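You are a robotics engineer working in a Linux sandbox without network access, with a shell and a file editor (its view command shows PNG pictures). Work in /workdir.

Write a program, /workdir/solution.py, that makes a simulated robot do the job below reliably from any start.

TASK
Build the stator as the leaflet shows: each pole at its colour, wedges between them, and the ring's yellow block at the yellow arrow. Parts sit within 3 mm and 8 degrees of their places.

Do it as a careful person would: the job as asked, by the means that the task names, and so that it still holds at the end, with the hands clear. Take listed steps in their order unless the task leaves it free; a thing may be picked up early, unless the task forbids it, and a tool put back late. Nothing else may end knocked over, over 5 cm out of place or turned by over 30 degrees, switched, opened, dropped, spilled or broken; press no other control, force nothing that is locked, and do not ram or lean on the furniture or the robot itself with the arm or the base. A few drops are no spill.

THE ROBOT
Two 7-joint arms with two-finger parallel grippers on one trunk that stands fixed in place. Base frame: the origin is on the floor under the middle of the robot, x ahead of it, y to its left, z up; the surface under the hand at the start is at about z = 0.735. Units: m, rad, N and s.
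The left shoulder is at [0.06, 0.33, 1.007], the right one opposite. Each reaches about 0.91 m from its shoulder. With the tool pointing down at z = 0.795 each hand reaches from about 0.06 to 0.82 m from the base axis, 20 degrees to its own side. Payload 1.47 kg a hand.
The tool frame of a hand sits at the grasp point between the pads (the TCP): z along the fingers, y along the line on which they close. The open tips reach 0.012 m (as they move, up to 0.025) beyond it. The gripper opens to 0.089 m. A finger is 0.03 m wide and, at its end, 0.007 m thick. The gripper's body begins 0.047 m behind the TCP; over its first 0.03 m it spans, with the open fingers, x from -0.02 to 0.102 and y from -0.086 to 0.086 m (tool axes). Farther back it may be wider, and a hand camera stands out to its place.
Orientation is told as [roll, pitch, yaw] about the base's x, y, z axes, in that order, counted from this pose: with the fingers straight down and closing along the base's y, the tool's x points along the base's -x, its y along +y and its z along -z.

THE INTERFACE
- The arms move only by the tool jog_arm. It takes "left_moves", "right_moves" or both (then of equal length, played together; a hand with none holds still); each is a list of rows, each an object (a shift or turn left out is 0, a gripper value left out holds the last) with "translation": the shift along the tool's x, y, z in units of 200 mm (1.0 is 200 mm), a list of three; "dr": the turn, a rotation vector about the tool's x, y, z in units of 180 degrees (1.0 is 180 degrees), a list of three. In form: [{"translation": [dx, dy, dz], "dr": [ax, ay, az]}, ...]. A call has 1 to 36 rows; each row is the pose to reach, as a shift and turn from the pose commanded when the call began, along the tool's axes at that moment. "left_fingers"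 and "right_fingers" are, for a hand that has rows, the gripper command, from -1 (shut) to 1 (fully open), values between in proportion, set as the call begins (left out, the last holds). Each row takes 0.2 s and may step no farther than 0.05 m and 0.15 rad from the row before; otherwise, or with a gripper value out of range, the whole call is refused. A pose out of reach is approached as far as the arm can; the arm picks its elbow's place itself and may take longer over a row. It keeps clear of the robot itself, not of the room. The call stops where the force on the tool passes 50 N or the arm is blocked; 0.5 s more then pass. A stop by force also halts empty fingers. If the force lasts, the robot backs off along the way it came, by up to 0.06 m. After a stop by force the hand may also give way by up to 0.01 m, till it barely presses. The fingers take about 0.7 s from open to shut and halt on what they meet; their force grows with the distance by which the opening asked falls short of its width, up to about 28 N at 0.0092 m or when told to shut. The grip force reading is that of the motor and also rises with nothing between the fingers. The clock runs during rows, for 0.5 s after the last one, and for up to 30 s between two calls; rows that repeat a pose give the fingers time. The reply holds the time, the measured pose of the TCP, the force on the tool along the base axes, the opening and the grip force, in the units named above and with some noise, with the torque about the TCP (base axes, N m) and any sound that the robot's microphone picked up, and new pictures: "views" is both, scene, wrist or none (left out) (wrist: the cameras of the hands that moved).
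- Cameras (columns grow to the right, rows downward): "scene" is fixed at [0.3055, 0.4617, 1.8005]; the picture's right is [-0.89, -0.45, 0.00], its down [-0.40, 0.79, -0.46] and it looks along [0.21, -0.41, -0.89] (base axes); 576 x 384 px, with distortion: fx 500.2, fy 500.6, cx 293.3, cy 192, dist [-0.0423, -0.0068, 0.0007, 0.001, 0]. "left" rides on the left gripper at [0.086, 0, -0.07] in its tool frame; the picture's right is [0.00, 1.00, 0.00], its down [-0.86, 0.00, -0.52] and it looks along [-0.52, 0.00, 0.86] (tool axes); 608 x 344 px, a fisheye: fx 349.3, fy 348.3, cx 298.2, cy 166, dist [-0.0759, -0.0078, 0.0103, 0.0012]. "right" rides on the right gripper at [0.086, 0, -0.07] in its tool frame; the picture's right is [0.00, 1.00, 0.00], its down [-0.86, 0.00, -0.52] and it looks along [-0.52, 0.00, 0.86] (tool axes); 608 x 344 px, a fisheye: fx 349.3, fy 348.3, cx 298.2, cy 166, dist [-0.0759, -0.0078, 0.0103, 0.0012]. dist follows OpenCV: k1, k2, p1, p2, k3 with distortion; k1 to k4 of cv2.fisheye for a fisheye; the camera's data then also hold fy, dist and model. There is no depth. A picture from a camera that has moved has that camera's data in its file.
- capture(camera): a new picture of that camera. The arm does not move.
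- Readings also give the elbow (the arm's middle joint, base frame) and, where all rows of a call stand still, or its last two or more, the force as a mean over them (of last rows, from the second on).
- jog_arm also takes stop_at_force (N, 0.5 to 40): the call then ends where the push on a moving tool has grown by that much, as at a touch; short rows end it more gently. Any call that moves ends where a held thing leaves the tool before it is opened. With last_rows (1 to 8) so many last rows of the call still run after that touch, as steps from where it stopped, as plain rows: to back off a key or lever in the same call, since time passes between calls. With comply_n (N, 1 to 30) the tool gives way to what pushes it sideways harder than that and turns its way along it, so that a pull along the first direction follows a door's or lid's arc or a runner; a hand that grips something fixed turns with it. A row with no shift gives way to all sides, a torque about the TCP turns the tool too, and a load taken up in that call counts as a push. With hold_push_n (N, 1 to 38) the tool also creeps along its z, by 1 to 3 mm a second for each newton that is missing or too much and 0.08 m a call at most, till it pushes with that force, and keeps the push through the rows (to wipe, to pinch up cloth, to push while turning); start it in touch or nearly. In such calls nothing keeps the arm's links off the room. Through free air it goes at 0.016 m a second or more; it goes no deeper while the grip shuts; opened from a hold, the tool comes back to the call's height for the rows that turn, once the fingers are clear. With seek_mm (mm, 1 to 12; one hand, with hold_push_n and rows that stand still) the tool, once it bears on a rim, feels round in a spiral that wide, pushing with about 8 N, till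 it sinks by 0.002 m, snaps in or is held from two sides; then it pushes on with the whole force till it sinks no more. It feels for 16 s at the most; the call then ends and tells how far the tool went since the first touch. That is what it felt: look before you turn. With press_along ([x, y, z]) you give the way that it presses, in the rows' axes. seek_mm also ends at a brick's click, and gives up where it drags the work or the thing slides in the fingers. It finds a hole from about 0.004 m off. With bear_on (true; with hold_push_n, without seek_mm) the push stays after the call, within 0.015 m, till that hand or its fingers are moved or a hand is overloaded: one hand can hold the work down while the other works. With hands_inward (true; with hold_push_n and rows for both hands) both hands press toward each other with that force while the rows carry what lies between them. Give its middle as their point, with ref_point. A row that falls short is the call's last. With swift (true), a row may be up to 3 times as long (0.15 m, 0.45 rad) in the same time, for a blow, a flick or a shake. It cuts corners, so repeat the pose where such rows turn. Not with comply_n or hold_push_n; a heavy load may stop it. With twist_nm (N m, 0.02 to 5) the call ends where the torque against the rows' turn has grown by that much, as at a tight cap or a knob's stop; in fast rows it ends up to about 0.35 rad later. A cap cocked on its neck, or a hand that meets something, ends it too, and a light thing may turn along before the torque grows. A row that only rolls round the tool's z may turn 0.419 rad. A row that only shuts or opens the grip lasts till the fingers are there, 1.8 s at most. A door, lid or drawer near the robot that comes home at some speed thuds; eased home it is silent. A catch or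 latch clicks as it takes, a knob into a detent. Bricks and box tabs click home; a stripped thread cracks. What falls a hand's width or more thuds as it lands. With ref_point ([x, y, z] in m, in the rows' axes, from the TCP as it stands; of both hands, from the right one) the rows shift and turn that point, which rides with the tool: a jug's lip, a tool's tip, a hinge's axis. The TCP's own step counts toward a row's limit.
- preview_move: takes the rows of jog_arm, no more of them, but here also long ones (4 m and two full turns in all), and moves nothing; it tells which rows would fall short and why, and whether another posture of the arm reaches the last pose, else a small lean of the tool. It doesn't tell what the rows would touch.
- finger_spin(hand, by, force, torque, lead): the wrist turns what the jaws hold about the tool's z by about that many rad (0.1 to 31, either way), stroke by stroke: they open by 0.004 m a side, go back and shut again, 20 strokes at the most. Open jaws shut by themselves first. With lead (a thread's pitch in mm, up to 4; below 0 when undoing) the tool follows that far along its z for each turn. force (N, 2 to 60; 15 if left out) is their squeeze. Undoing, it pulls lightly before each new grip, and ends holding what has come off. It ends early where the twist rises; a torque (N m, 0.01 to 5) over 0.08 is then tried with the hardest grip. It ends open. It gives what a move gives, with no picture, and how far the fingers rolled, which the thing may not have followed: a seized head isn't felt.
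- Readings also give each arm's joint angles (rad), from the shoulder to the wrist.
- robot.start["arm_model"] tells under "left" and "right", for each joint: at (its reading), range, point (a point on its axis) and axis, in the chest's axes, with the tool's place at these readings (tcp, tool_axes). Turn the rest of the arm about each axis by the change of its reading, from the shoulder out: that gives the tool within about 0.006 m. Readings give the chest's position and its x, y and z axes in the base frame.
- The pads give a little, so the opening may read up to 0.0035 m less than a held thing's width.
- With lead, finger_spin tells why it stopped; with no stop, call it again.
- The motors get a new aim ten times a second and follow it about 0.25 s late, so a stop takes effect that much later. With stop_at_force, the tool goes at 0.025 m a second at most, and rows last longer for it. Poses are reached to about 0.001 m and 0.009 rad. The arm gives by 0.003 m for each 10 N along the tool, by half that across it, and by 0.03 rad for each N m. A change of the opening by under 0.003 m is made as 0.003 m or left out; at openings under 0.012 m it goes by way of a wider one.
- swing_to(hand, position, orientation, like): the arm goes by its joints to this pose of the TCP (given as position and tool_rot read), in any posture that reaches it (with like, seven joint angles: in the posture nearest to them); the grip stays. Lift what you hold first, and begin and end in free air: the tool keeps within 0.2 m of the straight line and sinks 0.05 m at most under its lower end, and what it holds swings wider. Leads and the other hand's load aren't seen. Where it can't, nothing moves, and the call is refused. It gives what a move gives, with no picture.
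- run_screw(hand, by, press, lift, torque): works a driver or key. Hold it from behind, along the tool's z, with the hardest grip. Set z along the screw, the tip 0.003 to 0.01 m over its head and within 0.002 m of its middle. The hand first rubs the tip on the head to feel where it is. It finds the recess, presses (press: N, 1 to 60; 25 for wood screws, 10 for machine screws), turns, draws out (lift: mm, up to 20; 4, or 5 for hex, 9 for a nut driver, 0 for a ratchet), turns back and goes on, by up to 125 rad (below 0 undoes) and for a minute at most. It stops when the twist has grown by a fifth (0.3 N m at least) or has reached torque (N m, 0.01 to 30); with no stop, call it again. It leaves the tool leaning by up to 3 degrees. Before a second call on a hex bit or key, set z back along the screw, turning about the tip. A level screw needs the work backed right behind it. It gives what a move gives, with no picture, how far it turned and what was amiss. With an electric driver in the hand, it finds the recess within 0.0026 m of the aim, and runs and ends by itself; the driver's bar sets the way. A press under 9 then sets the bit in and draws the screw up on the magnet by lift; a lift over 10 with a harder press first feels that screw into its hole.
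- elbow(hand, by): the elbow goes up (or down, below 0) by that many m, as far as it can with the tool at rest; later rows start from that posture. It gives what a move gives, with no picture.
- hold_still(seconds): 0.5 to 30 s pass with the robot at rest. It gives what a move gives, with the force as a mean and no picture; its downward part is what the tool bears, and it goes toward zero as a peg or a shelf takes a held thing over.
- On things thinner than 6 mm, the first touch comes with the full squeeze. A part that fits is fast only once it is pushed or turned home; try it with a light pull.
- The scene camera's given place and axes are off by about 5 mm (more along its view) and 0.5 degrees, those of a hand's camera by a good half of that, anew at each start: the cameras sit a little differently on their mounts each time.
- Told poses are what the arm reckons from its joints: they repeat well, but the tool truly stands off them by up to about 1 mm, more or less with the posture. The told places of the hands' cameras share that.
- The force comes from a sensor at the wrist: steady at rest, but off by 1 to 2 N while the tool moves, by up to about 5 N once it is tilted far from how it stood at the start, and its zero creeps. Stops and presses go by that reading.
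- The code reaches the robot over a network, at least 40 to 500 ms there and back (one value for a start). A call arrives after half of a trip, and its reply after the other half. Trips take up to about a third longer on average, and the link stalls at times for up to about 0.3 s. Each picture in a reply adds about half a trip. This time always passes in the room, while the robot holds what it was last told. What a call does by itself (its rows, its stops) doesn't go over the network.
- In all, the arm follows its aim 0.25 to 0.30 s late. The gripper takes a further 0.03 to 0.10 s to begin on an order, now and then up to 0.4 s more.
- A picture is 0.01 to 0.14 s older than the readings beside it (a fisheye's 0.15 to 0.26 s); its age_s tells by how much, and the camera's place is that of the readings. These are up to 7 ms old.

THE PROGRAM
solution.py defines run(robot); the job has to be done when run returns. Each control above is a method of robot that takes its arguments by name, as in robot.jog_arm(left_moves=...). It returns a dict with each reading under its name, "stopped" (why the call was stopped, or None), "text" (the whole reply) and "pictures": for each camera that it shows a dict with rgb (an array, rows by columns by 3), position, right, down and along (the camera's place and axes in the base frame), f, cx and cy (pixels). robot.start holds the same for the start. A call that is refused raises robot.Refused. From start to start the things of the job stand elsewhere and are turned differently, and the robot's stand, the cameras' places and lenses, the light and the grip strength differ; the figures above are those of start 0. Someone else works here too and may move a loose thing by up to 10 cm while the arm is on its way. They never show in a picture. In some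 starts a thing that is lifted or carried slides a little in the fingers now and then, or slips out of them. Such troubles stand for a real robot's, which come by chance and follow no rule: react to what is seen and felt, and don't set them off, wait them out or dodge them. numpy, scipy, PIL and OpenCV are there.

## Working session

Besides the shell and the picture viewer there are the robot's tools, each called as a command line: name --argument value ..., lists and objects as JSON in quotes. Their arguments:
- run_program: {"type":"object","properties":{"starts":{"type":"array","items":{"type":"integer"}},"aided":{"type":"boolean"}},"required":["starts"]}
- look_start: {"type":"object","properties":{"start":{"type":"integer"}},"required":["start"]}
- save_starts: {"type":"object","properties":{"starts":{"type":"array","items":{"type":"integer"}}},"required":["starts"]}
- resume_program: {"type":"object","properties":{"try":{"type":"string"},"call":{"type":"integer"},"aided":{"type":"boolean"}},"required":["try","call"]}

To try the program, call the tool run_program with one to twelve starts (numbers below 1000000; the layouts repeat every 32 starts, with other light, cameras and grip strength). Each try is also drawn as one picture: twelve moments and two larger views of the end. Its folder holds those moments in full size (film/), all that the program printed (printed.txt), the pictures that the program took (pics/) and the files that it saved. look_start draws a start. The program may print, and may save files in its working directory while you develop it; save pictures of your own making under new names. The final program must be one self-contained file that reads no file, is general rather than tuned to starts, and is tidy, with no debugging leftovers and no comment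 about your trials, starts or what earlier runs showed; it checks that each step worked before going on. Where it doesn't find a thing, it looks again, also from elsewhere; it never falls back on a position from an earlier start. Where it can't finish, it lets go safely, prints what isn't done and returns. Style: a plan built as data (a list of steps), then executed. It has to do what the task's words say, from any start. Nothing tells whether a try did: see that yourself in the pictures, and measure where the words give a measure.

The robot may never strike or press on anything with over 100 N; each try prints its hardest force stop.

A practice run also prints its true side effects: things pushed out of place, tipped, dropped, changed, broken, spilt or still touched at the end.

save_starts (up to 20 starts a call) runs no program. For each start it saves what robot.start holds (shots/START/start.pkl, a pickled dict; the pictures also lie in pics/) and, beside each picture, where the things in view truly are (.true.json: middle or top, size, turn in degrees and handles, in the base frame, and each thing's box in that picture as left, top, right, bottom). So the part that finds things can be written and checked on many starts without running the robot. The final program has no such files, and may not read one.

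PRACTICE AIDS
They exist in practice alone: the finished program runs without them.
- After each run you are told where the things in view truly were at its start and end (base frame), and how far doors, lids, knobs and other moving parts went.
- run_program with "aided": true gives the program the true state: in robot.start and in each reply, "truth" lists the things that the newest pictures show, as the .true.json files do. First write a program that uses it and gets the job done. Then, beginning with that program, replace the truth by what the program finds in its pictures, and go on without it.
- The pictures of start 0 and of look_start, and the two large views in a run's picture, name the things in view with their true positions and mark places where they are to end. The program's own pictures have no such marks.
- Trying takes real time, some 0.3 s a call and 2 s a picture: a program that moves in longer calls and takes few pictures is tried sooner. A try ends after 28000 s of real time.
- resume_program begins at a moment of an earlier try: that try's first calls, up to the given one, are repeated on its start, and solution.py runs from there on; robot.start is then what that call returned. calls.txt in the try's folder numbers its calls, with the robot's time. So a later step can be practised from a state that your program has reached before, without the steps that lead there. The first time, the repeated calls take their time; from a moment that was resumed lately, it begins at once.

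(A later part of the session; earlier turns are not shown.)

run_program --starts '[6144,6146,6148,6149,6151,6152,6154,6155,6157,6158]' --aided false

```text
start 6144: the program ran to its end; ended at 406 s after 210 calls; force stops 0; side effects: none; picture: runs/038_start6144/film.png
truly, at the start (base frame, m): red wound pole middle [0.518, 0.215, 0.784], turned -90.0 degrees; green slot wedge middle [0.487, -0.1, 0.78], turned -90.0 degrees; white wound pole middle [0.607, 0.292, 0.784], turned 0.0 degrees; green slot wedge middle [0.487, -0.162, 0.78], turned -90.0 degrees; blue wound pole middle [0.515, 0.29, 0.784], turned 90.0 degrees; green slot wedge middle [0.487, -0.224, 0.78], turned -90.0 degrees; red wound pole middle [0.698, 0.215, 0.784], turned -90.0 degrees; green slot wedge middle [0.552, -0.1, 0.78], turned -90.0 degrees; white wound pole middle [0.698, 0.307, 0.784], turned -157.0 degrees; green slot wedge middle [0.552, -0.162, 0.78], turned -90.0 degrees; blue wound pole middle [0.622, 0.22, 0.784], turned 143.0 degrees; green slot wedge middle [0.552, -0.224, 0.78], turned -90.0 degrees; connection ring middle [0.672, -0.165, 0.767], turned -90.0 degrees; stator yoke middle [0.602, 0.05, 0.775], turned -90.0 degrees; stator kit board middle [0.602, 0.05, 0.757], turned -90.0 degrees
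truly, at the end (base frame, m): red wound pole middle [0.56, 0.026, 0.796], turned 120.0 degrees; green slot wedge middle [0.553, 0.05, 0.792], turned 91.0 degrees; white wound pole middle [0.602, 0.099, 0.796], turned 0.0 degrees; green slot wedge middle [0.627, 0.008, 0.792], turned -150.0 degrees; blue wound pole middle [0.56, 0.075, 0.796], turned 60.0 degrees; green slot wedge middle [0.627, 0.093, 0.792], turned -30.0 degrees; red wound pole middle [0.644, 0.075, 0.796], turned -60.0 degrees; green slot wedge middle [0.577, 0.007, 0.792], turned 150.0 degrees; white wound pole middle [0.602, 0.001, 0.796], turned 180.0 degrees; green slot wedge middle [0.651, 0.05, 0.792], turned -90.0 degrees; blue wound pole middle [0.644, 0.026, 0.796], turned -120.0 degrees; green slot wedge middle [0.577, 0.093, 0.792], turned 30.0 degrees; connection ring middle [0.603, 0.051, 0.835], turned -90.0 degrees
The stator is built.

start 6146: the program ran to its end; ended at 436 s after 216 calls; force stops 0; side effects: none; picture: runs/038_start6146/film.png
truly, at the start (base frame, m): red wound pole middle [0.518, 0.115, 0.784], turned -90.0 degrees; green slot wedge middle [0.487, -0.2, 0.78], turned -90.0 degrees; white wound pole middle [0.617, 0.206, 0.784], turned 71.0 degrees; green slot wedge middle [0.487, -0.262, 0.78], turned -90.0 degrees; blue wound pole middle [0.516, 0.19, 0.784], turned 90.0 degrees; green slot wedge middle [0.487, -0.324, 0.78], turned -90.0 degrees; red wound pole middle [0.698, 0.115, 0.784], turned -90.0 degrees; green slot wedge middle [0.552, -0.2, 0.78], turned -90.0 degrees; white wound pole middle [0.697, 0.191, 0.784], turned 0.0 degrees; green slot wedge middle [0.552, -0.262, 0.78], turned -90.0 degrees; blue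 wound pole middle [0.606, 0.115, 0.784], turned 90.0 degrees; green slot wedge middle [0.552, -0.324, 0.78], turned -90.0 degrees; connection ring middle [0.672, -0.265, 0.767], turned -90.0 degrees; stator yoke middle [0.602, -0.05, 0.775], turned -90.0 degrees; stator kit board middle [0.602, -0.05, 0.757], turned -90.0 degrees
truly, at the end (base frame, m): red wound pole middle [0.56, -0.075, 0.796], turned 120.0 degrees; green slot wedge middle [0.577, -0.093, 0.792], turned 150.0 degrees; white wound pole middle [0.602, -0.099, 0.796], turned -180.0 degrees; green slot wedge middle [0.627, -0.007, 0.792], turned -30.0 degrees; blue wound pole middle [0.644, -0.075, 0.796], turned -120.0 degrees; green slot wedge middle [0.651, -0.051, 0.792], turned -90.0 degrees; red wound pole middle [0.643, -0.026, 0.796], turned -60.0 degrees; green slot wedge middle [0.626, -0.093, 0.792], turned -150.0 degrees; white wound pole middle [0.602, -0.001, 0.796], turned 0.0 degrees; green slot wedge middle [0.577, -0.008, 0.792], turned 30.0 degrees; blue wound pole middle [0.56, -0.026, 0.796], turned 60.0 degrees; green slot wedge middle [0.553, -0.05, 0.792], turned 90.0 degrees; connection ring middle [0.602, -0.05, 0.835], turned -90.0 degrees
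The stator is built.

start 6148: the program ran to its end; ended at 681 s after 285 calls; force stops 0; side effects: none; picture: runs/038_start6148/film.png
truly, at the start (base frame, m): red wound pole middle [0.568, 0.115, 0.784], turned -90.0 degrees; green slot wedge middle [0.537, -0.2, 0.78], turned -90.0 degrees; white wound pole middle [0.657, 0.192, 0.784], turned 0.0 degrees; green slot wedge middle [0.537, -0.262, 0.78], turned -90.0 degrees; blue wound pole middle [0.565, 0.19, 0.784], turned 90.0 degrees; green slot wedge middle [0.537, -0.324, 0.78], turned -90.0 degrees; red wound pole middle [0.748, 0.115, 0.784], turned -90.0 degrees; green slot wedge middle [0.602, -0.2, 0.78], turned -90.0 degrees; white wound pole middle [0.738, 0.2, 0.784], turned 75.0 degrees; green slot wedge middle [0.602, -0.262, 0.78], turned -90.0 degrees; blue wound pole middle [0.675, 0.117, 0.784], turned 162.0 degrees; green slot wedge middle [0.602, -0.324, 0.78], turned -90.0 degrees; connection ring middle [0.722, -0.265, 0.767], turned -90.0 degrees; stator yoke middle [0.652, -0.05, 0.775], turned -90.0 degrees
truly, at the end (base frame, m): red wound pole middle [0.61, -0.074, 0.796], turned 120.0 degrees; green slot wedge middle [0.677, -0.007, 0.792], turned -29.0 degrees; white wound pole middle [0.652, -0.098, 0.796], turned -180.0 degrees; green slot wedge middle [0.627, -0.007, 0.792], turned 29.0 degrees; blue wound pole middle [0.61, -0.026, 0.796], turned 60.0 degrees; green slot wedge middle [0.627, -0.093, 0.792], turned 150.0 degrees; red wound pole middle [0.694, -0.026, 0.796], turned -61.0 degrees; green slot wedge middle [0.702, -0.049, 0.792], turned -91.0 degrees; white wound pole middle [0.652, -0.001, 0.796], turned 0.0 degrees;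 green slot wedge middle [0.676, -0.093, 0.792], turned -150.0 degrees; blue wound pole middle [0.694, -0.074, 0.796], turned -120.0 degrees; green slot wedge middle [0.602, -0.05, 0.792], turned 91.0 degrees; connection ring middle [0.653, -0.05, 0.835], turned -90.0 degrees
seat wedge 1 of 6: the wedge slipped out of the fingers
seat wedge 2 of 6: the wedge slipped out of the fingers
seat ring 1 of 1: the ring slipped out of the fingers
The stator is built.

start 6149: the program ran to its end; ended at 468 s after 220 calls; force stops 0; side effects: none; picture: runs/038_start6149/film.png
truly, at the start (base frame, m): red wound pole middle [0.518, 0.065, 0.784], turned -90.0 degrees; green slot wedge middle [0.487, -0.25, 0.78], turned -90.0 degrees; white wound pole middle [0.607, 0.142, 0.784], turned 0.0 degrees; green slot wedge middle [0.487, -0.312, 0.78], turned -90.0 degrees; blue wound pole middle [0.529, 0.147, 0.784], turned 117.0 degrees; green slot wedge middle [0.487, -0.374, 0.78], turned -90.0 degrees; red wound pole middle [0.694, 0.075, 0.784], turned -100.0 degrees; green slot wedge middle [0.552, -0.25, 0.78], turned -90.0 degrees; white wound pole middle [0.697, 0.142, 0.784], turned 0.0 degrees; green slot wedge middle [0.552, -0.312, 0.78], turned -90.0 degrees; blue wound pole middle [0.605, 0.065, 0.784], turned 90.0 degrees; green slot wedge middle [0.552, -0.374, 0.78], turned -90.0 degrees; connection ring middle [0.672, -0.315, 0.767], turned -90.0 degrees; stator yoke middle [0.602, -0.1, 0.775], turned -90.0 degrees; stator kit board middle [0.602, -0.1, 0.757], turned -90.0 degrees
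truly, at the end (base frame, m): red wound pole middle [0.56, -0.124, 0.796], turned 120.0 degrees; green slot wedge middle [0.627, -0.057, 0.792], turned -30.0 degrees; white wound pole middle [0.602, -0.149, 0.796], turned -180.0 degrees; green slot wedge middle [0.578, -0.142, 0.792], turned 150.0 degrees; blue wound pole middle [0.644, -0.124, 0.796], turned -120.0 degrees; green slot wedge middle [0.553, -0.1, 0.792], turned 91.0 degrees; red wound pole middle [0.644, -0.075, 0.796], turned -60.0 degrees; green slot wedge middle [0.577, -0.057, 0.792], turned 30.0 degrees; white wound pole middle [0.602, -0.051, 0.796], turned 0.0 degrees; green slot wedge middle [0.651, -0.1, 0.792], turned -91.0 degrees; blue wound pole middle [0.56, -0.075, 0.796], turned 61.0 degrees; green slot wedge middle [0.627, -0.143, 0.792], turned -150.0 degrees; connection ring middle [0.602, -0.1, 0.835], turned -90.0 degrees
The stator is built.

start 6151: the program ran to its end; ended at 439 s after 218 calls; force stops 0; side effects: none; picture: runs/038_start6151/film.png
truly, at the start (base frame, m): red wound pole middle [0.568, 0.265, 0.784], turned -90.0 degrees; green slot wedge middle [0.537, -0.05, 0.78], turned -90.0 degrees; white wound pole middle [0.657, 0.341, 0.784], turned 0.0 degrees; green slot wedge middle [0.537, -0.112, 0.78], turned -90.0 degrees; blue wound pole middle [0.566, 0.34, 0.784], turned 90.0 degrees; green slot wedge middle [0.537, -0.174, 0.78], turned -90.0 degrees; red wound pole middle [0.748, 0.265, 0.784], turned -90.0 degrees; green slot wedge middle [0.602, -0.05, 0.78], turned -90.0 degrees; white wound pole middle [0.76, 0.338, 0.784], turned 27.0 degrees; green slot wedge middle [0.602, -0.112, 0.78], turned -90.0 degrees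; blue wound pole middle [0.675, 0.25, 0.784], turned -164.0 degrees; green slot wedge middle [0.602, -0.174, 0.78], turned -90.0 degrees; connection ring middle [0.722, -0.115, 0.767], turned -90.0 degrees; stator yoke middle [0.652, 0.1, 0.775], turned -90.0 degrees
truly, at the end (base frame, m): red wound pole middle [0.61, 0.076, 0.796], turned 120.0 degrees; green slot wedge middle [0.627, 0.057, 0.792], turned 150.0 degrees; white wound pole middle [0.652, 0.052, 0.796], turned -180.0 degrees; green slot wedge middle [0.627, 0.143, 0.792], turned 31.0 degrees; blue wound pole middle [0.61, 0.124, 0.796], turned 61.0 degrees; green slot wedge middle [0.603, 0.1, 0.792], turned 89.0 degrees; red wound pole middle [0.694, 0.124, 0.796], turned -60.0 degrees; green slot wedge middle [0.702, 0.1, 0.792], turned -90.0 degrees; white wound pole middle [0.652, 0.148, 0.796], turned 0.0 degrees; green slot wedge middle [0.677, 0.143, 0.792], turned -30.0 degrees; blue wound pole middle [0.694, 0.076, 0.796], turned -120.0 degrees; green slot wedge middle [0.677, 0.056, 0.792], turned -150.0 degrees; connection ring middle [0.652, 0.1, 0.835], turned -90.0 degrees
The stator is built.

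start 6152: the program ran to its end; ended at 568 s after 241 calls; force stops 0; side effects: none; picture: runs/038_start6152/film.png
truly, at the start (base frame, m): red wound pole middle [0.534, 0.178, 0.784], turned -5.0 degrees; green slot wedge middle [0.487, -0.15, 0.78], turned -90.0 degrees; white wound pole middle [0.607, 0.242, 0.784], turned 0.0 degrees; green slot wedge middle [0.487, -0.212, 0.78], turned -90.0 degrees; blue wound pole middle [0.515, 0.24, 0.784], turned 90.0 degrees; green slot wedge middle [0.487, -0.274, 0.78], turned -90.0 degrees; red wound pole middle [0.698, 0.165, 0.784], turned -90.0 degrees; green slot wedge middle [0.552, -0.15, 0.78], turned -90.0 degrees; white wound pole middle [0.681, 0.224, 0.784], turned 46.0 degrees; green slot wedge middle [0.552, -0.212, 0.78], turned -90.0 degrees; blue wound pole middle [0.605, 0.165, 0.784], turned 90.0 degrees; green slot wedge middle [0.552, -0.274, 0.78], turned -90.0 degrees; connection ring middle [0.672, -0.215, 0.767], turned -90.0 degrees; stator yoke middle [0.602, 0.0, 0.775], turned -90.0 degrees; stator kit board middle [0.602, 0.0, 0.757], turned -90.0 degrees
truly, at the end (base frame, m): red wound pole middle [0.644, 0.024, 0.796], turned -60.0 degrees; green slot wedge middle [0.553, 0.0, 0.792], turned 90.0 degrees; white wound pole middle [0.602, -0.048, 0.796], turned 180.0 degrees; green slot wedge middle [0.652, 0.0, 0.792], turned -90.0 degrees; blue wound pole middle [0.644, -0.024, 0.796], turned -120.0 degrees; green slot wedge middle [0.577, 0.044, 0.792], turned 30.0 degrees; red wound pole middle [0.56, -0.024, 0.796], turned 120.0 degrees; green slot wedge middle [0.627, 0.043, 0.792], turned -29.0 degrees; white wound pole middle [0.602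, 0.049, 0.796], turned 0.0 degrees; green slot wedge middle [0.577, -0.043, 0.792], turned 150.0 degrees; blue wound pole middle [0.56, 0.024, 0.796], turned 60.0 degrees; green slot wedge middle [0.627, -0.043, 0.792], turned -150.0 degrees; connection ring middle [0.602, 0.0, 0.835], turned -90.0 degrees
seat wedge 3 of 6: the wedge slipped out of the fingers
The stator is built.

start 6154: the program ran to its end; ended at 441 s after 231 calls; force stops 0; side effects: none; picture: runs/038_start6154/film.png
truly, at the start (base frame, m): red wound pole middle [0.518, 0.165, 0.784], turned -90.0 degrees; green slot wedge middle [0.487, -0.15, 0.78], turned -90.0 degrees; white wound pole middle [0.607, 0.242, 0.784], turned 0.0 degrees; green slot wedge middle [0.487, -0.212, 0.78], turned -90.0 degrees; blue wound pole middle [0.523, 0.225, 0.784], turned -149.0 degrees; green slot wedge middle [0.487, -0.274, 0.78], turned -90.0 degrees; red wound pole middle [0.714, 0.178, 0.784], turned 125.0 degrees; green slot wedge middle [0.552, -0.15, 0.78], turned -90.0 degrees; white wound pole middle [0.697, 0.242, 0.784], turned 0.0 degrees; green slot wedge middle [0.552, -0.212, 0.78], turned -90.0 degrees; blue wound pole middle [0.605, 0.165, 0.784], turned 90.0 degrees; green slot wedge middle [0.552, -0.274, 0.78], turned -90.0 degrees; connection ring middle [0.672, -0.215, 0.767], turned -90.0 degrees; stator yoke middle [0.602, 0.0, 0.775], turned -90.0 degrees; stator kit board middle [0.602, 0.0, 0.757], turned -90.0 degrees
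truly, at the end (base frame, m): red wound pole middle [0.644, 0.025, 0.796], turned -60.0 degrees; green slot wedge middle [0.552, 0.0, 0.792], turned 90.0 degrees; white wound pole middle [0.602, -0.048, 0.796], turned -180.0 degrees; green slot wedge middle [0.651, 0.0, 0.792], turned -90.0 degrees; blue wound pole middle [0.644, -0.024, 0.796], turned -120.0 degrees; green slot wedge middle [0.577, -0.043, 0.792], turned 150.0 degrees; red wound pole middle [0.56, -0.024, 0.796], turned 120.0 degrees; green slot wedge middle [0.627, 0.043, 0.792], turned -30.0 degrees; white wound pole middle [0.602, 0.049, 0.796], turned 0.0 degrees; green slot wedge middle [0.577, 0.043, 0.792], turned 30.0 degrees; blue wound pole middle [0.56, 0.025, 0.796], turned 60.0 degrees; green slot wedge middle [0.627, -0.043, 0.792], turned -151.0 degrees; connection ring middle [0.603, 0.001, 0.835], turned -90.0 degrees
seat wedge 4 of 6: the wedge slipped out of the fingers
The stator is built.

start 6155: the program ran to its end; ended at 448 s after 222 calls; force stops 0; side effects: none; picture: runs/038_start6155/film.png
truly, at the start (base frame, m): red wound pole middle [0.568, 0.265, 0.784], turned -90.0 degrees; green slot wedge middle [0.537, -0.05, 0.78], turned -90.0 degrees; white wound pole middle [0.657, 0.342, 0.784], turned 0.0 degrees; green slot wedge middle [0.537, -0.112, 0.78], turned -90.0 degrees; blue wound pole middle [0.565, 0.34, 0.784], turned 90.0 degrees; green slot wedge middle [0.537, -0.174, 0.78], turned -90.0 degrees; red wound pole middle [0.748, 0.265, 0.784], turned -90.0 degrees; green slot wedge middle [0.602, -0.05, 0.78], turned -90.0 degrees; white wound pole middle [0.766, 0.351, 0.784], turned -155.0 degrees; green slot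 wedge middle [0.602, -0.112, 0.78], turned -90.0 degrees; blue wound pole middle [0.655, 0.265, 0.784], turned 90.0 degrees; green slot wedge middle [0.602, -0.174, 0.78], turned -90.0 degrees; connection ring middle [0.722, -0.115, 0.767], turned -90.0 degrees
truly, at the end (base frame, m): red wound pole middle [0.61, 0.076, 0.796], turned 120.0 degrees; green slot wedge middle [0.627, 0.058, 0.792], turned 150.0 degrees; white wound pole middle [0.652, 0.148, 0.796], turned 0.0 degrees; green slot wedge middle [0.603, 0.1, 0.792], turned 89.0 degrees; blue wound pole middle [0.694, 0.076, 0.796], turned -120.0 degrees; green slot wedge middle [0.677, 0.143, 0.792], turned -30.0 degrees; red wound pole middle [0.694, 0.125, 0.796], turned -60.0 degrees; green slot wedge middle [0.627, 0.143, 0.792], turned 30.0 degrees; white wound pole middle [0.652, 0.052, 0.796], turned -180.0 degrees; green slot wedge middle [0.701, 0.1, 0.792], turned -90.0 degrees; blue wound pole middle [0.61, 0.124, 0.796], turned 60.0 degrees; green slot wedge middle [0.677, 0.057, 0.792], turned -150.0 degrees; connection ring middle [0.653, 0.101, 0.835], turned -90.0 degrees
The stator is built.

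start 6157: the program ran to its end; ended at 762 s after 361 calls; force stops 0; side effects: none; picture: runs/038_start6157/film.png
truly, at the start (base frame, m): red wound pole middle [0.568, 0.265, 0.784], turned -90.0 degrees; green slot wedge middle [0.537, -0.05, 0.78], turned -90.0 degrees; white wound pole middle [0.657, 0.342, 0.784], turned 0.0 degrees; green slot wedge middle [0.537, -0.112, 0.78], turned -90.0 degrees; blue wound pole middle [0.565, 0.34, 0.784], turned 90.0 degrees; green slot wedge middle [0.537, -0.174, 0.78], turned -90.0 degrees; red wound pole middle [0.748, 0.265, 0.784], turned -90.0 degrees; green slot wedge middle [0.602, -0.05, 0.78], turned -90.0 degrees; white wound pole middle [0.761, 0.36, 0.784], turned 53.0 degrees; green slot wedge middle [0.602, -0.112, 0.78], turned -90.0 degrees; blue wound pole middle [0.666, 0.284, 0.784], turned 87.0 degrees; green slot wedge middle [0.602, -0.174, 0.78], turned -90.0 degrees; connection ring middle [0.722, -0.115, 0.767], turned -90.0 degrees; stator yoke middle [0.652, 0.1, 0.775], turned -90.0 degrees; stator kit board middle [0.652, 0.1, 0.757], turned -90.0 degrees
truly, at the end (base frame, m): red wound pole middle [0.61, 0.076, 0.796], turned 120.0 degrees; green slot wedge middle [0.627, 0.057, 0.792], turned 150.0 degrees; white wound pole middle [0.652, 0.052, 0.796], turned -180.0 degrees; green slot wedge middle [0.602, 0.1, 0.792], turned 90.0 degrees; blue wound pole middle [0.694, 0.076, 0.796], turned -120.0 degrees; green slot wedge middle [0.676, 0.057, 0.792], turned -150.0 degrees; red wound pole middle [0.693, 0.124, 0.796], turned -60.0 degrees; green slot wedge middle [0.702, 0.101, 0.792], turned -90.0 degrees; white wound pole middle [0.652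, 0.148, 0.796], turned 0.0 degrees; green slot wedge middle [0.677, 0.144, 0.792], turned -30.0 degrees; blue wound pole middle [0.611, 0.124, 0.796], turned 61.0 degrees; green slot wedge middle [0.627, 0.143, 0.792], turned 32.0 degrees; connection ring middle [0.652, 0.1, 0.835], turned -91.0 degrees
seat blue pole 2 of 2: the blue pole slipped out of the fingers
seat blue pole 2 of 2: the blue pole slipped out of the fingers
seat wedge 1 of 6: the wedge slipped out of the fingers
seat wedge 5 of 6: the wedge slipped out of the fingers
The stator is built.

start 6158: the program ran to its end; ended at 455 s after 214 calls; force stops 0; side effects: none; picture: runs/038_start6158/film.png
truly, at the start (base frame, m): red wound pole middle [0.526, 0.181, 0.784], turned 92.0 degrees; green slot wedge middle [0.487, -0.15, 0.78], turned -90.0 degrees; white wound pole middle [0.607, 0.242, 0.784], turned 0.0 degrees; green slot wedge middle [0.487, -0.212, 0.78], turned -90.0 degrees; blue wound pole middle [0.515, 0.24, 0.784], turned 90.0 degrees; green slot wedge middle [0.487, -0.274, 0.78], turned -90.0 degrees; red wound pole middle [0.698, 0.165, 0.784], turned -90.0 degrees; green slot wedge middle [0.552, -0.15, 0.78], turned -90.0 degrees; white wound pole middle [0.715, 0.236, 0.784], turned 40.0 degrees; green slot wedge middle [0.552, -0.212, 0.78], turned -90.0 degrees; blue wound pole middle [0.614, 0.176, 0.784], turned 163.0 degrees; green slot wedge middle [0.552, -0.274, 0.78], turned -90.0 degrees; connection ring middle [0.672, -0.215, 0.767], turned -90.0 degrees; stator yoke middle [0.602, 0.0, 0.775], turned -90.0 degrees; stator kit board middle [0.602, 0.0, 0.757], turned -90.0 degrees
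truly, at the end (base frame, m): red wound pole middle [0.56, -0.024, 0.796], turned 120.0 degrees; green slot wedge middle [0.552, 0.0, 0.792], turned 90.0 degrees; white wound pole middle [0.602, -0.048, 0.796], turned -180.0 degrees; green slot wedge middle [0.652, 0.0, 0.792], turned -90.0 degrees; blue wound pole middle [0.56, 0.024, 0.796], turned 60.0 degrees; green slot wedge middle [0.577, 0.043, 0.792], turned 28.0 degrees; red wound pole middle [0.644, 0.024, 0.796], turned -60.0 degrees; green slot wedge middle [0.627, 0.044, 0.792], turned -30.0 degrees; white wound pole middle [0.602, 0.049, 0.796], turned 0.0 degrees; green slot wedge middle [0.577, -0.043, 0.792], turned 150.0 degrees; blue wound pole middle [0.644, -0.024, 0.796], turned -120.0 degrees; green slot wedge middle [0.626, -0.043, 0.792], turned -149.0 degrees; connection ring middle [0.603, 0.0, 0.835], turned -91.0 degrees
The stator is built.
```

run_program --starts '[6159,6161,6163,6165,6166,6168,6169,6171,6172,6175]' --aided false

```text
start 6159: the program ran to its end; ended at 448 s after 232 calls; force stops 0; side effects: none; picture: runs/039_start6159/film.png
truly, at the start (base frame, m): red wound pole middle [0.568, 0.149, 0.784], turned 56.0 degrees; green slot wedge middle [0.537, -0.15, 0.78], turned -90.0 degrees; white wound pole middle [0.657, 0.242, 0.784], turned 0.0 degrees; green slot wedge middle [0.537, -0.212, 0.78], turned -90.0 degrees; blue wound pole middle [0.565, 0.24, 0.784], turned 90.0 degrees; green slot wedge middle [0.537, -0.274, 0.78], turned -90.0 degrees; red wound pole middle [0.748, 0.165, 0.784], turned -90.0 degrees; green slot wedge middle [0.602, -0.15, 0.78], turned -90.0 degrees; white wound pole middle [0.728, 0.231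, 0.784], turned 47.0 degrees; green slot wedge middle [0.602, -0.212, 0.78], turned -90.0 degrees; blue wound pole middle [0.655, 0.165, 0.784], turned 90.0 degrees; green slot wedge middle [0.602, -0.274, 0.78], turned -90.0 degrees; connection ring middle [0.722, -0.215, 0.767], turned -90.0 degrees
truly, at the end (base frame, m): red wound pole middle [0.61, -0.024, 0.796], turned 120.0 degrees; green slot wedge middle [0.676, 0.043, 0.792], turned -30.0 degrees; white wound pole middle [0.652, -0.047, 0.796], turned 180.0 degrees; green slot wedge middle [0.602, 0.0, 0.792], turned 90.0 degrees; blue wound pole middle [0.694, -0.024, 0.796], turned -120.0 degrees; green slot wedge middle [0.627, -0.043, 0.792], turned 150.0 degrees; red wound pole middle [0.694, 0.025, 0.796], turned -60.0 degrees; green slot wedge middle [0.627, 0.044, 0.792], turned 30.0 degrees; white wound pole middle [0.652, 0.049, 0.796], turned 0.0 degrees; green slot wedge middle [0.702, 0.001, 0.792], turned -90.0 degrees; blue wound pole middle [0.61, 0.025, 0.796], turned 60.0 degrees; green slot wedge middle [0.678, -0.043, 0.792], turned -150.0 degrees; connection ring middle [0.653, 0.001, 0.835], turned -90.0 degrees
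The stator is built.

start 6161: the program ran to its end; ended at 388 s after 212 calls; force stops 0; side effects: none; picture: runs/039_start6161/film.png
truly, at the start (base frame, m): red wound pole middle [0.518, 0.165, 0.784], turned -90.0 degrees; green slot wedge middle [0.487, -0.15, 0.78], turned -90.0 degrees; white wound pole middle [0.607, 0.242, 0.784], turned 0.0 degrees; green slot wedge middle [0.487, -0.212, 0.78], turned -90.0 degrees; blue wound pole middle [0.514, 0.219, 0.784], turned -145.0 degrees; green slot wedge middle [0.487, -0.274, 0.78], turned -90.0 degrees; red wound pole middle [0.705, 0.148, 0.784], turned 162.0 degrees; green slot wedge middle [0.552, -0.15, 0.78], turned -90.0 degrees; white wound pole middle [0.697, 0.242, 0.784], turned 0.0 degrees; green slot wedge middle [0.552, -0.212, 0.78], turned -90.0 degrees; blue wound pole middle [0.605, 0.165, 0.784], turned 90.0 degrees; green slot wedge middle [0.552, -0.274, 0.78], turned -90.0 degrees; connection ring middle [0.672, -0.215, 0.767], turned -90.0 degrees; stator yoke middle [0.602, 0.0, 0.775], turned -90.0 degrees; stator kit board middle [0.602, 0.0, 0.757], turned -90.0 degrees
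truly, at the end (base frame, m): red wound pole middle [0.644, 0.025, 0.796], turned -60.0 degrees; green slot wedge middle [0.553, 0.0, 0.792], turned 90.0 degrees; white wound pole middle [0.602, -0.048, 0.796], turned -180.0 degrees; green slot wedge middle [0.577, 0.043, 0.792], turned 30.0 degrees; blue wound pole middle [0.643, -0.024, 0.796], turned -120.0 degrees; green slot wedge middle [0.651, 0.0, 0.792], turned -90.0 degrees; red wound pole middle [0.56, -0.024, 0.796], turned 120.0 degrees; green slot wedge middle [0.627, 0.043, 0.792], turned -30.0 degrees; white wound pole middle [0.602, 0.049, 0.796], turned 0.0 degrees; green slot wedge middle [0.577, -0.043, 0.792], turned 151.0 degrees; blue wound pole middle [0.56, 0.024, 0.796], turned 60.0 degrees; green slot wedge middle [0.626, -0.042, 0.792], turned -149.0 degrees; connection ring middle [0.603, 0.0, 0.835], turned -90.0 degrees
The stator is built.

start 6163: the program ran to its end; ended at 486 s after 233 calls; force stops 0; side effects: none; picture: runs/039_start6163/film.png
truly, at the start (base frame, m): red wound pole middle [0.55, 0.179, 0.784], turned -30.0 degrees; green slot wedge middle [0.537, -0.15, 0.78], turned -90.0 degrees; white wound pole middle [0.657, 0.242, 0.784], turned 0.0 degrees; green slot wedge middle [0.537, -0.212, 0.78], turned -90.0 degrees; blue wound pole middle [0.565, 0.24, 0.784], turned 90.0 degrees; green slot wedge middle [0.537, -0.274, 0.78], turned -90.0 degrees; red wound pole middle [0.748, 0.165, 0.784], turned -90.0 degrees; green slot wedge middle [0.602, -0.15, 0.78], turned -90.0 degrees; white wound pole middle [0.747, 0.242, 0.784], turned 0.0 degrees; green slot wedge middle [0.602, -0.212, 0.78], turned -90.0 degrees; blue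 wound pole middle [0.655, 0.165, 0.784], turned 90.0 degrees; green slot wedge middle [0.602, -0.274, 0.78], turned -90.0 degrees; connection ring middle [0.722, -0.215, 0.767], turned -90.0 degrees; stator yoke middle [0.652, 0.0, 0.775], turned -90.0 degrees; stator kit board middle [0.652, 0.0, 0.757], turned -90.0 degrees
truly, at the end (base frame, m): red wound pole middle [0.61, -0.024, 0.796], turned 120.0 degrees; green slot wedge middle [0.677, 0.044, 0.792], turned -30.0 degrees; white wound pole middle [0.652, -0.048, 0.796], turned 180.0 degrees; green slot wedge middle [0.627, 0.043, 0.792], turned 30.0 degrees; blue wound pole middle [0.694, -0.024, 0.796], turned -120.0 degrees; green slot wedge middle [0.627, -0.043, 0.792], turned 150.0 degrees; red wound pole middle [0.694, 0.024, 0.796], turned -60.0 degrees; green slot wedge middle [0.702, 0.0, 0.792], turned -91.0 degrees; white wound pole middle [0.652, 0.049, 0.796], turned 0.0 degrees; green slot wedge middle [0.677, -0.043, 0.792], turned -150.0 degrees; blue wound pole middle [0.61, 0.025, 0.796], turned 60.0 degrees; green slot wedge middle [0.603, 0.0, 0.792], turned 90.0 degrees; connection ring middle [0.653, 0.0, 0.835], turned -90.0 degrees
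The stator is built.

start 6165: the program ran to its end; ended at 447 s after 225 calls; force stops 0; side effects: none; picture: runs/039_start6165/film.png
truly, at the start (base frame, m): red wound pole middle [0.523, 0.133, 0.784], turned 5.0 degrees; green slot wedge middle [0.487, -0.2, 0.78], turned -90.0 degrees; white wound pole middle [0.607, 0.192, 0.784], turned 0.0 degrees; green slot wedge middle [0.487, -0.262, 0.78], turned -90.0 degrees; blue wound pole middle [0.515, 0.19, 0.784], turned 90.0 degrees; green slot wedge middle [0.487, -0.324, 0.78], turned -90.0 degrees; red wound pole middle [0.698, 0.115, 0.784], turned -90.0 degrees; green slot wedge middle [0.552, -0.2, 0.78], turned -90.0 degrees; white wound pole middle [0.676, 0.197, 0.784], turned 142.0 degrees; green slot wedge middle [0.552, -0.262, 0.78], turned -90.0 degrees; blue wound pole middle [0.605, 0.115, 0.784], turned 90.0 degrees; green slot wedge middle [0.552, -0.324, 0.78], turned -90.0 degrees; connection ring middle [0.672, -0.265, 0.767], turned -90.0 degrees; stator yoke middle [0.602, -0.05, 0.775], turned -90.0 degrees; stator kit board middle [0.602, -0.05, 0.757], turned -90.0 degrees
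truly, at the end (base frame, m): red wound pole middle [0.56, -0.074, 0.796], turned 120.0 degrees; green slot wedge middle [0.577, -0.007, 0.792], turned 30.0 degrees; white wound pole middle [0.602, -0.001, 0.796], turned 0.0 degrees; green slot wedge middle [0.627, -0.007, 0.792], turned -30.0 degrees; blue wound pole middle [0.644, -0.074, 0.796], turned -120.0 degrees; green slot wedge middle [0.553, -0.05, 0.792], turned 90.0 degrees; red wound pole middle [0.644, -0.026, 0.796], turned -60.0 degrees; green slot wedge middle [0.652, -0.05, 0.792], turned -90.0 degrees; white wound pole middle [0.602, -0.098, 0.796], turned -180.0 degrees; green slot wedge middle [0.577, -0.093, 0.792], turned 150.0 degrees; blue wound pole middle [0.56, -0.026, 0.796], turned 60.0 degrees; green slot wedge middle [0.627, -0.092, 0.792], turned -150.0 degrees; connection ring middle [0.603, -0.049, 0.835], turned -90.0 degrees
The stator is built.

start 6166: the program ran to its end; ended at 460 s after 215 calls; force stops 0; side effects: none; picture: runs/039_start6166/film.png
truly, at the start (base frame, m): red wound pole middle [0.55, 0.275, 0.784], turned -117.0 degrees; green slot wedge middle [0.537, -0.05, 0.78], turned -90.0 degrees; white wound pole middle [0.657, 0.342, 0.784], turned 0.0 degrees; green slot wedge middle [0.537, -0.112, 0.78], turned -90.0 degrees; blue wound pole middle [0.565, 0.34, 0.784], turned 90.0 degrees; green slot wedge middle [0.537, -0.174, 0.78], turned -90.0 degrees; red wound pole middle [0.76, 0.263, 0.784], turned -157.0 degrees; green slot wedge middle [0.602, -0.05, 0.78], turned -90.0 degrees; white wound pole middle [0.738, 0.361, 0.784], turned 24.0 degrees; green slot wedge middle [0.602, -0.112, 0.78], turned -90.0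 degrees; blue wound pole middle [0.673, 0.267, 0.784], turned 36.0 degrees; green slot wedge middle [0.602, -0.174, 0.78], turned -90.0 degrees; connection ring middle [0.722, -0.115, 0.767], turned -90.0 degrees; stator yoke middle [0.652, 0.1, 0.775], turned -90.0 degrees; stator kit board middle [0.652, 0.1, 0.757], turned -90.0 degrees
truly, at the end (base frame, m): red wound pole middle [0.61, 0.076, 0.796], turned 120.0 degrees; green slot wedge middle [0.603, 0.1, 0.792], turned 88.0 degrees; white wound pole middle [0.652, 0.052, 0.796], turned -180.0 degrees; green slot wedge middle [0.627, 0.143, 0.792], turned 31.0 degrees; blue wound pole middle [0.61, 0.125, 0.796], turned 60.0 degrees; green slot wedge middle [0.676, 0.143, 0.792], turned -30.0 degrees; red wound pole middle [0.694, 0.124, 0.796], turned -61.0 degrees; green slot wedge middle [0.627, 0.057, 0.792], turned 150.0 degrees; white wound pole middle [0.652, 0.149, 0.796], turned 0.0 degrees; green slot wedge middle [0.702, 0.1, 0.792], turned -90.0 degrees; blue wound pole middle [0.694, 0.076, 0.796], turned -120.0 degrees; green slot wedge middle [0.677, 0.058, 0.792], turned -148.0 degrees; connection ring middle [0.652, 0.1, 0.835], turned -90.0 degrees
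The stator is built.

start 6168: the program ran to its end; ended at 571 s after 282 calls; force stops 0; side effects: none; picture: runs/039_start6168/film.png
truly, at the start (base frame, m): red wound pole middle [0.508, 0.181, 0.784], turned 30.0 degrees; green slot wedge middle [0.487, -0.15, 0.78], turned -90.0 degrees; white wound pole middle [0.607, 0.242, 0.784], turned 0.0 degrees; green slot wedge middle [0.487, -0.212, 0.78], turned -90.0 degrees; blue wound pole middle [0.515, 0.24, 0.784], turned 90.0 degrees; green slot wedge middle [0.487, -0.274, 0.78], turned -90.0 degrees; red wound pole middle [0.698, 0.165, 0.784], turned -90.0 degrees; green slot wedge middle [0.552, -0.15, 0.78], turned -90.0 degrees; white wound pole middle [0.697, 0.242, 0.784], turned 0.0 degrees; green slot wedge middle [0.552, -0.212, 0.78], turned -90.0 degrees; blue wound pole middle [0.593, 0.156, 0.784], turned 140.0 degrees; green slot wedge middle [0.552, -0.274, 0.78], turned -90.0 degrees; connection ring middle [0.672, -0.215, 0.767], turned -90.0 degrees; stator yoke middle [0.602, 0.0, 0.775], turned -90.0 degrees; stator kit board middle [0.602, 0.0, 0.757], turned -90.0 degrees
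truly, at the end (base frame, m): red wound pole middle [0.644, 0.024, 0.796], turned -60.0 degrees; green slot wedge middle [0.552, 0.0, 0.792], turned 90.0 degrees; white wound pole middle [0.602, 0.048, 0.796], turned 0.0 degrees; green slot wedge middle [0.652, 0.0, 0.792], turned -90.0 degrees; blue wound pole middle [0.56, 0.025, 0.796], turned 60.0 degrees; green slot wedge middle [0.578, 0.043, 0.792], turned 30.0 degrees; red wound pole middle [0.56, -0.024, 0.796], turned 120.0 degrees; green slot wedge middle [0.627, 0.043, 0.792], turned -30.0 degrees; white wound pole middle [0.602, -0.048, 0.796], turned -180.0 degrees; green slot wedge middle [0.626, -0.043, 0.792], turned -149.0 degrees; blue wound pole middle [0.644, -0.024, 0.796], turned -120.0 degrees; green slot wedge middle [0.577, -0.043, 0.792], turned 150.0 degrees; connection ring middle [0.603, 0.0, 0.835], turned -90.0 degrees
seat white pole 1 of 2: the white pole slipped out of the fingers
seat white pole 2 of 2: the white pole slipped out of the fingers
The stator is built.

start 6169: the program ran to its end; ended at 430 s after 227 calls; force stops 0; side effects: none; picture: runs/039_start6169/film.png
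truly, at the start (base frame, m): red wound pole middle [0.568, 0.215, 0.784], turned -90.0 degrees; green slot wedge middle [0.537, -0.1, 0.78], turned -90.0 degrees; white wound pole middle [0.657, 0.292, 0.784], turned 0.0 degrees; green slot wedge middle [0.537, -0.162, 0.78], turned -90.0 degrees; blue wound pole middle [0.565, 0.29, 0.784], turned 90.0 degrees; green slot wedge middle [0.537, -0.224, 0.78], turned -90.0 degrees; red wound pole middle [0.748, 0.215, 0.784], turned -90.0 degrees; green slot wedge middle [0.602, -0.1, 0.78], turned -90.0 degrees; white wound pole middle [0.747, 0.292, 0.784], turned 0.0 degrees; green slot wedge middle [0.602, -0.162, 0.78], turned -90.0 degrees; blue wound pole middle [0.655, 0.215, 0.784], turned 90.0 degrees; green slot wedge middle [0.602, -0.224, 0.78], turned -90.0 degrees; connection ring middle [0.722, -0.165, 0.767], turned -90.0 degrees; stator yoke middle [0.652, 0.05, 0.775], turned -90.0 degrees; stator kit board middle [0.652, 0.05, 0.757], turned -90.0 degrees
truly, at the end (base frame, m): red wound pole middle [0.694, 0.075, 0.796], turned -60.0 degrees; green slot wedge middle [0.628, 0.008, 0.792], turned 150.0 degrees; white wound pole middle [0.652, 0.002, 0.796], turned -179.0 degrees; green slot wedge middle [0.677, 0.093, 0.792], turned -30.0 degrees; blue wound pole middle [0.694, 0.026, 0.796], turned -121.0 degrees; green slot wedge middle [0.702, 0.05, 0.792], turned -90.0 degrees; red wound pole middle [0.61, 0.026, 0.796], turned 120.0 degrees; green slot wedge middle [0.603, 0.05, 0.792], turned 90.0 degrees; white wound pole middle [0.652, 0.098, 0.796], turned 0.0 degrees; green slot wedge middle [0.627, 0.094, 0.792], turned 30.0 degrees; blue wound pole middle [0.61, 0.074, 0.796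], turned 60.0 degrees; green slot wedge middle [0.677, 0.007, 0.792], turned -150.0 degrees; connection ring middle [0.652, 0.051, 0.835], turned -90.0 degrees
The stator is built.

start 6171: the program ran to its end; ended at 514 s after 223 calls; force stops 0; side effects: none; picture: runs/039_start6171/film.png
truly, at the start (base frame, m): red wound pole middle [0.518, 0.115, 0.784], turned -90.0 degrees; green slot wedge middle [0.487, -0.2, 0.78], turned -90.0 degrees; white wound pole middle [0.607, 0.192, 0.784], turned 0.0 degrees; green slot wedge middle [0.487, -0.262, 0.78], turned -90.0 degrees; blue wound pole middle [0.515, 0.19, 0.784], turned 90.0 degrees; green slot wedge middle [0.487, -0.324, 0.78], turned -90.0 degrees; red wound pole middle [0.698, 0.115, 0.784], turned -90.0 degrees; green slot wedge middle [0.552, -0.2, 0.78], turned -90.0 degrees; white wound pole middle [0.697, 0.192, 0.784], turned 0.0 degrees; green slot wedge middle [0.552, -0.262, 0.78], turned -90.0 degrees; blue wound pole middle [0.625, 0.132, 0.784], turned 147.0 degrees; green slot wedge middle [0.552, -0.324, 0.78], turned -90.0 degrees; connection ring middle [0.672, -0.265, 0.767], turned -90.0 degrees; stator yoke middle [0.602, -0.05, 0.775], turned -90.0 degrees
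truly, at the end (base frame, m): red wound pole middle [0.56, -0.074, 0.796], turned 120.0 degrees; green slot wedge middle [0.627, -0.007, 0.792], turned -30.0 degrees; white wound pole middle [0.602, -0.098, 0.796], turned 180.0 degrees; green slot wedge middle [0.578, -0.007, 0.792], turned 32.0 degrees; blue wound pole middle [0.56, -0.026, 0.796], turned 60.0 degrees; green slot wedge middle [0.577, -0.093, 0.792], turned 150.0 degrees; red wound pole middle [0.644, -0.026, 0.796], turned -60.0 degrees; green slot wedge middle [0.652, -0.05, 0.792], turned -90.0 degrees; white wound pole middle [0.602, -0.001, 0.796], turned 0.0 degrees; green slot wedge middle [0.627, -0.092, 0.792], turned -150.0 degrees; blue wound pole middle [0.644, -0.074, 0.796], turned -120.0 degrees; green slot wedge middle [0.553, -0.05, 0.792], turned 90.0 degrees; connection ring middle [0.603, -0.049, 0.835], turned -90.0 degrees
The stator is built.

start 6172: the program ran to its end; ended at 468 s after 232 calls; force stops 0; side effects: none; picture: runs/039_start6172/film.png
truly, at the start (base frame, m): red wound pole middle [0.568, 0.115, 0.784], turned -90.0 degrees; green slot wedge middle [0.537, -0.2, 0.78], turned -90.0 degrees; white wound pole middle [0.657, 0.192, 0.784], turned 0.0 degrees; green slot wedge middle [0.537, -0.262, 0.78], turned -90.0 degrees; blue wound pole middle [0.586, 0.169, 0.784], turned 130.0 degrees; green slot wedge middle [0.537, -0.324, 0.78], turned -90.0 degrees; red wound pole middle [0.748, 0.115, 0.784], turned -90.0 degrees; green slot wedge middle [0.602, -0.2, 0.78], turned -90.0 degrees; white wound pole middle [0.747, 0.192, 0.784], turned 0.0 degrees; green slot wedge middle [0.602, -0.262, 0.78], turned -90.0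 degrees; blue wound pole middle [0.655, 0.115, 0.784], turned 90.0 degrees; green slot wedge middle [0.602, -0.324, 0.78], turned -90.0 degrees; connection ring middle [0.722, -0.265, 0.767], turned -90.0 degrees; stator yoke middle [0.652, -0.05, 0.775], turned -90.0 degrees; stator kit board middle [0.652, -0.05, 0.757], turned -90.0 degrees
truly, at the end (base frame, m): red wound pole middle [0.61, -0.074, 0.796], turned 120.0 degrees; green slot wedge middle [0.627, -0.007, 0.792], turned 30.0 degrees; white wound pole middle [0.652, -0.098, 0.796], turned 180.0 degrees; green slot wedge middle [0.677, -0.007, 0.792], turned -30.0 degrees; blue wound pole middle [0.694, -0.074, 0.796], turned -120.0 degrees; green slot wedge middle [0.702, -0.05, 0.792], turned -90.0 degrees; red wound pole middle [0.694, -0.026, 0.796], turned -60.0 degrees; green slot wedge middle [0.627, -0.093, 0.792], turned 150.0 degrees; white wound pole middle [0.652, -0.001, 0.796], turned 0.0 degrees; green slot wedge middle [0.677, -0.093, 0.792], turned -149.0 degrees; blue wound pole middle [0.61, -0.026, 0.796], turned 60.0 degrees; green slot wedge middle [0.603, -0.05, 0.792], turned 91.0 degrees; connection ring middle [0.652, -0.05, 0.835], turned -90.0 degrees
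The stator is built.

start 6175: the program ran to its end; ended at 473 s after 214 calls; force stops 0; side effects: none; picture: runs/039_start6175/film.png
truly, at the start (base frame, m): red wound pole middle [0.518, 0.165, 0.784], turned -90.0 degrees; green slot wedge middle [0.487, -0.15, 0.78], turned -90.0 degrees; white wound pole middle [0.607, 0.242, 0.784], turned 0.0 degrees; green slot wedge middle [0.487, -0.212, 0.78], turned -90.0 degrees; blue wound pole middle [0.533, 0.242, 0.784], turned -15.0 degrees; green slot wedge middle [0.487, -0.274, 0.78], turned -90.0 degrees; red wound pole middle [0.678, 0.155, 0.784], turned -132.0 degrees; green slot wedge middle [0.552, -0.15, 0.78], turned -90.0 degrees; white wound pole middle [0.697, 0.242, 0.784], turned 0.0 degrees; green slot wedge middle [0.552, -0.212, 0.78], turned -90.0 degrees; blue wound pole middle [0.605, 0.165, 0.784], turned 90.0 degrees; green slot wedge middle [0.552, -0.274, 0.78], turned -90.0 degrees; connection ring middle [0.672, -0.215, 0.767], turned -90.0 degrees; stator yoke middle [0.602, 0.0, 0.775], turned -90.0 degrees; stator kit board middle [0.602, 0.0, 0.757], turned -90.0 degrees
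truly, at the end (base frame, m): red wound pole middle [0.644, 0.025, 0.796], turned -60.0 degrees; green slot wedge middle [0.552, 0.0, 0.792], turned 90.0 degrees; white wound pole middle [0.602, -0.048, 0.796], turned -180.0 degrees; green slot wedge middle [0.651, 0.001, 0.792], turned -90.0 degrees; blue wound pole middle [0.644, -0.024, 0.796], turned -120.0 degrees; green slot wedge middle [0.576, 0.043, 0.792], turned 30.0 degrees; red wound pole middle [0.56, -0.024, 0.796], turned 120.0 degrees; green slot wedge middle [0.626, 0.043, 0.792], turned -30.0 degrees; white wound pole middle [0.602, 0.049, 0.796], turned 0.0 degrees; green slot wedge middle [0.627, -0.043, 0.792], turned -150.0 degrees; blue wound pole middle [0.56, 0.024, 0.796], turned 60.0 degrees; green slot wedge middle [0.578, -0.042, 0.792], turned 150.0 degrees; connection ring middle [0.603, 0.001, 0.835], turned -90.0 degrees
The stator is built.
```

```bash
cd /workdir; md5sum solution.py /tmp/final_candidate.py; ls -d runs/03[789]_* | wc -l; echo "tries with slips: $(grep -l slipped runs/03[789]_*/printed.txt | wc -l)"; echo "slips: $(cat runs/03[789]_*/printed.txt | grep -c slipped)"; cat runs/03[789]_*/printed.txt | sed 's/^[^:]*: //' | sort | uniq -c; grep -n "open(\|pickle\|truth\|import os" solution.py
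```

```text
f36d36f6e021258e179b3b2df208cef8  solution.py
f36d36f6e021258e179b3b2df208cef8  /tmp/final_candidate.py
32
tries with slips: 9
slips: 17
     32 The stator is built.
      2 the blue pole slipped out of the fingers
      1 the red pole slipped out of the fingers
      1 the ring slipped out of the fingers
      9 the wedge slipped out of the fingers
      4 the white pole slipped out of the fingers
```

View /workdir/runs/038_start6157/film.png

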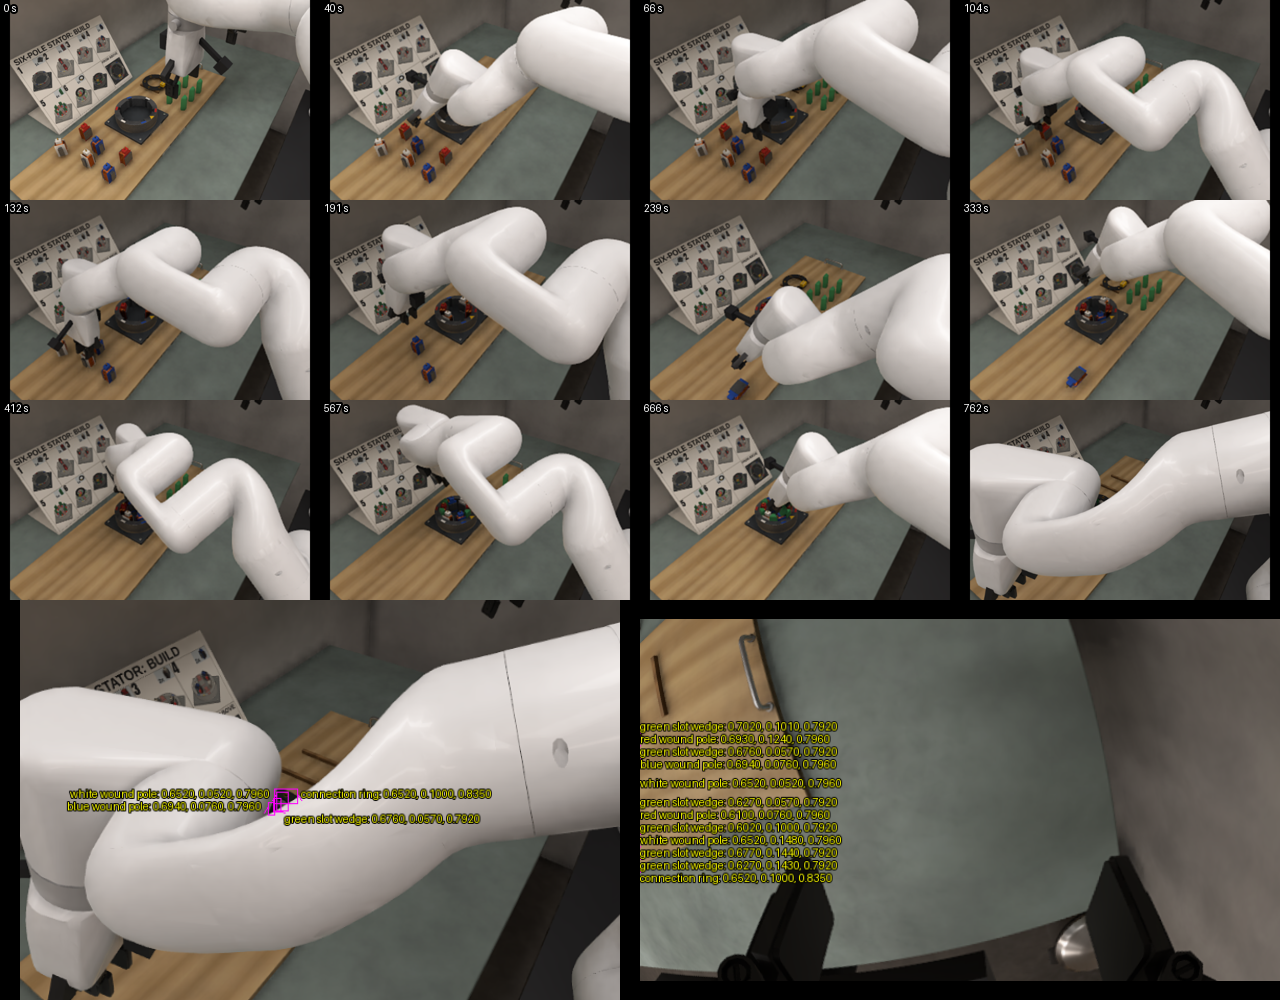

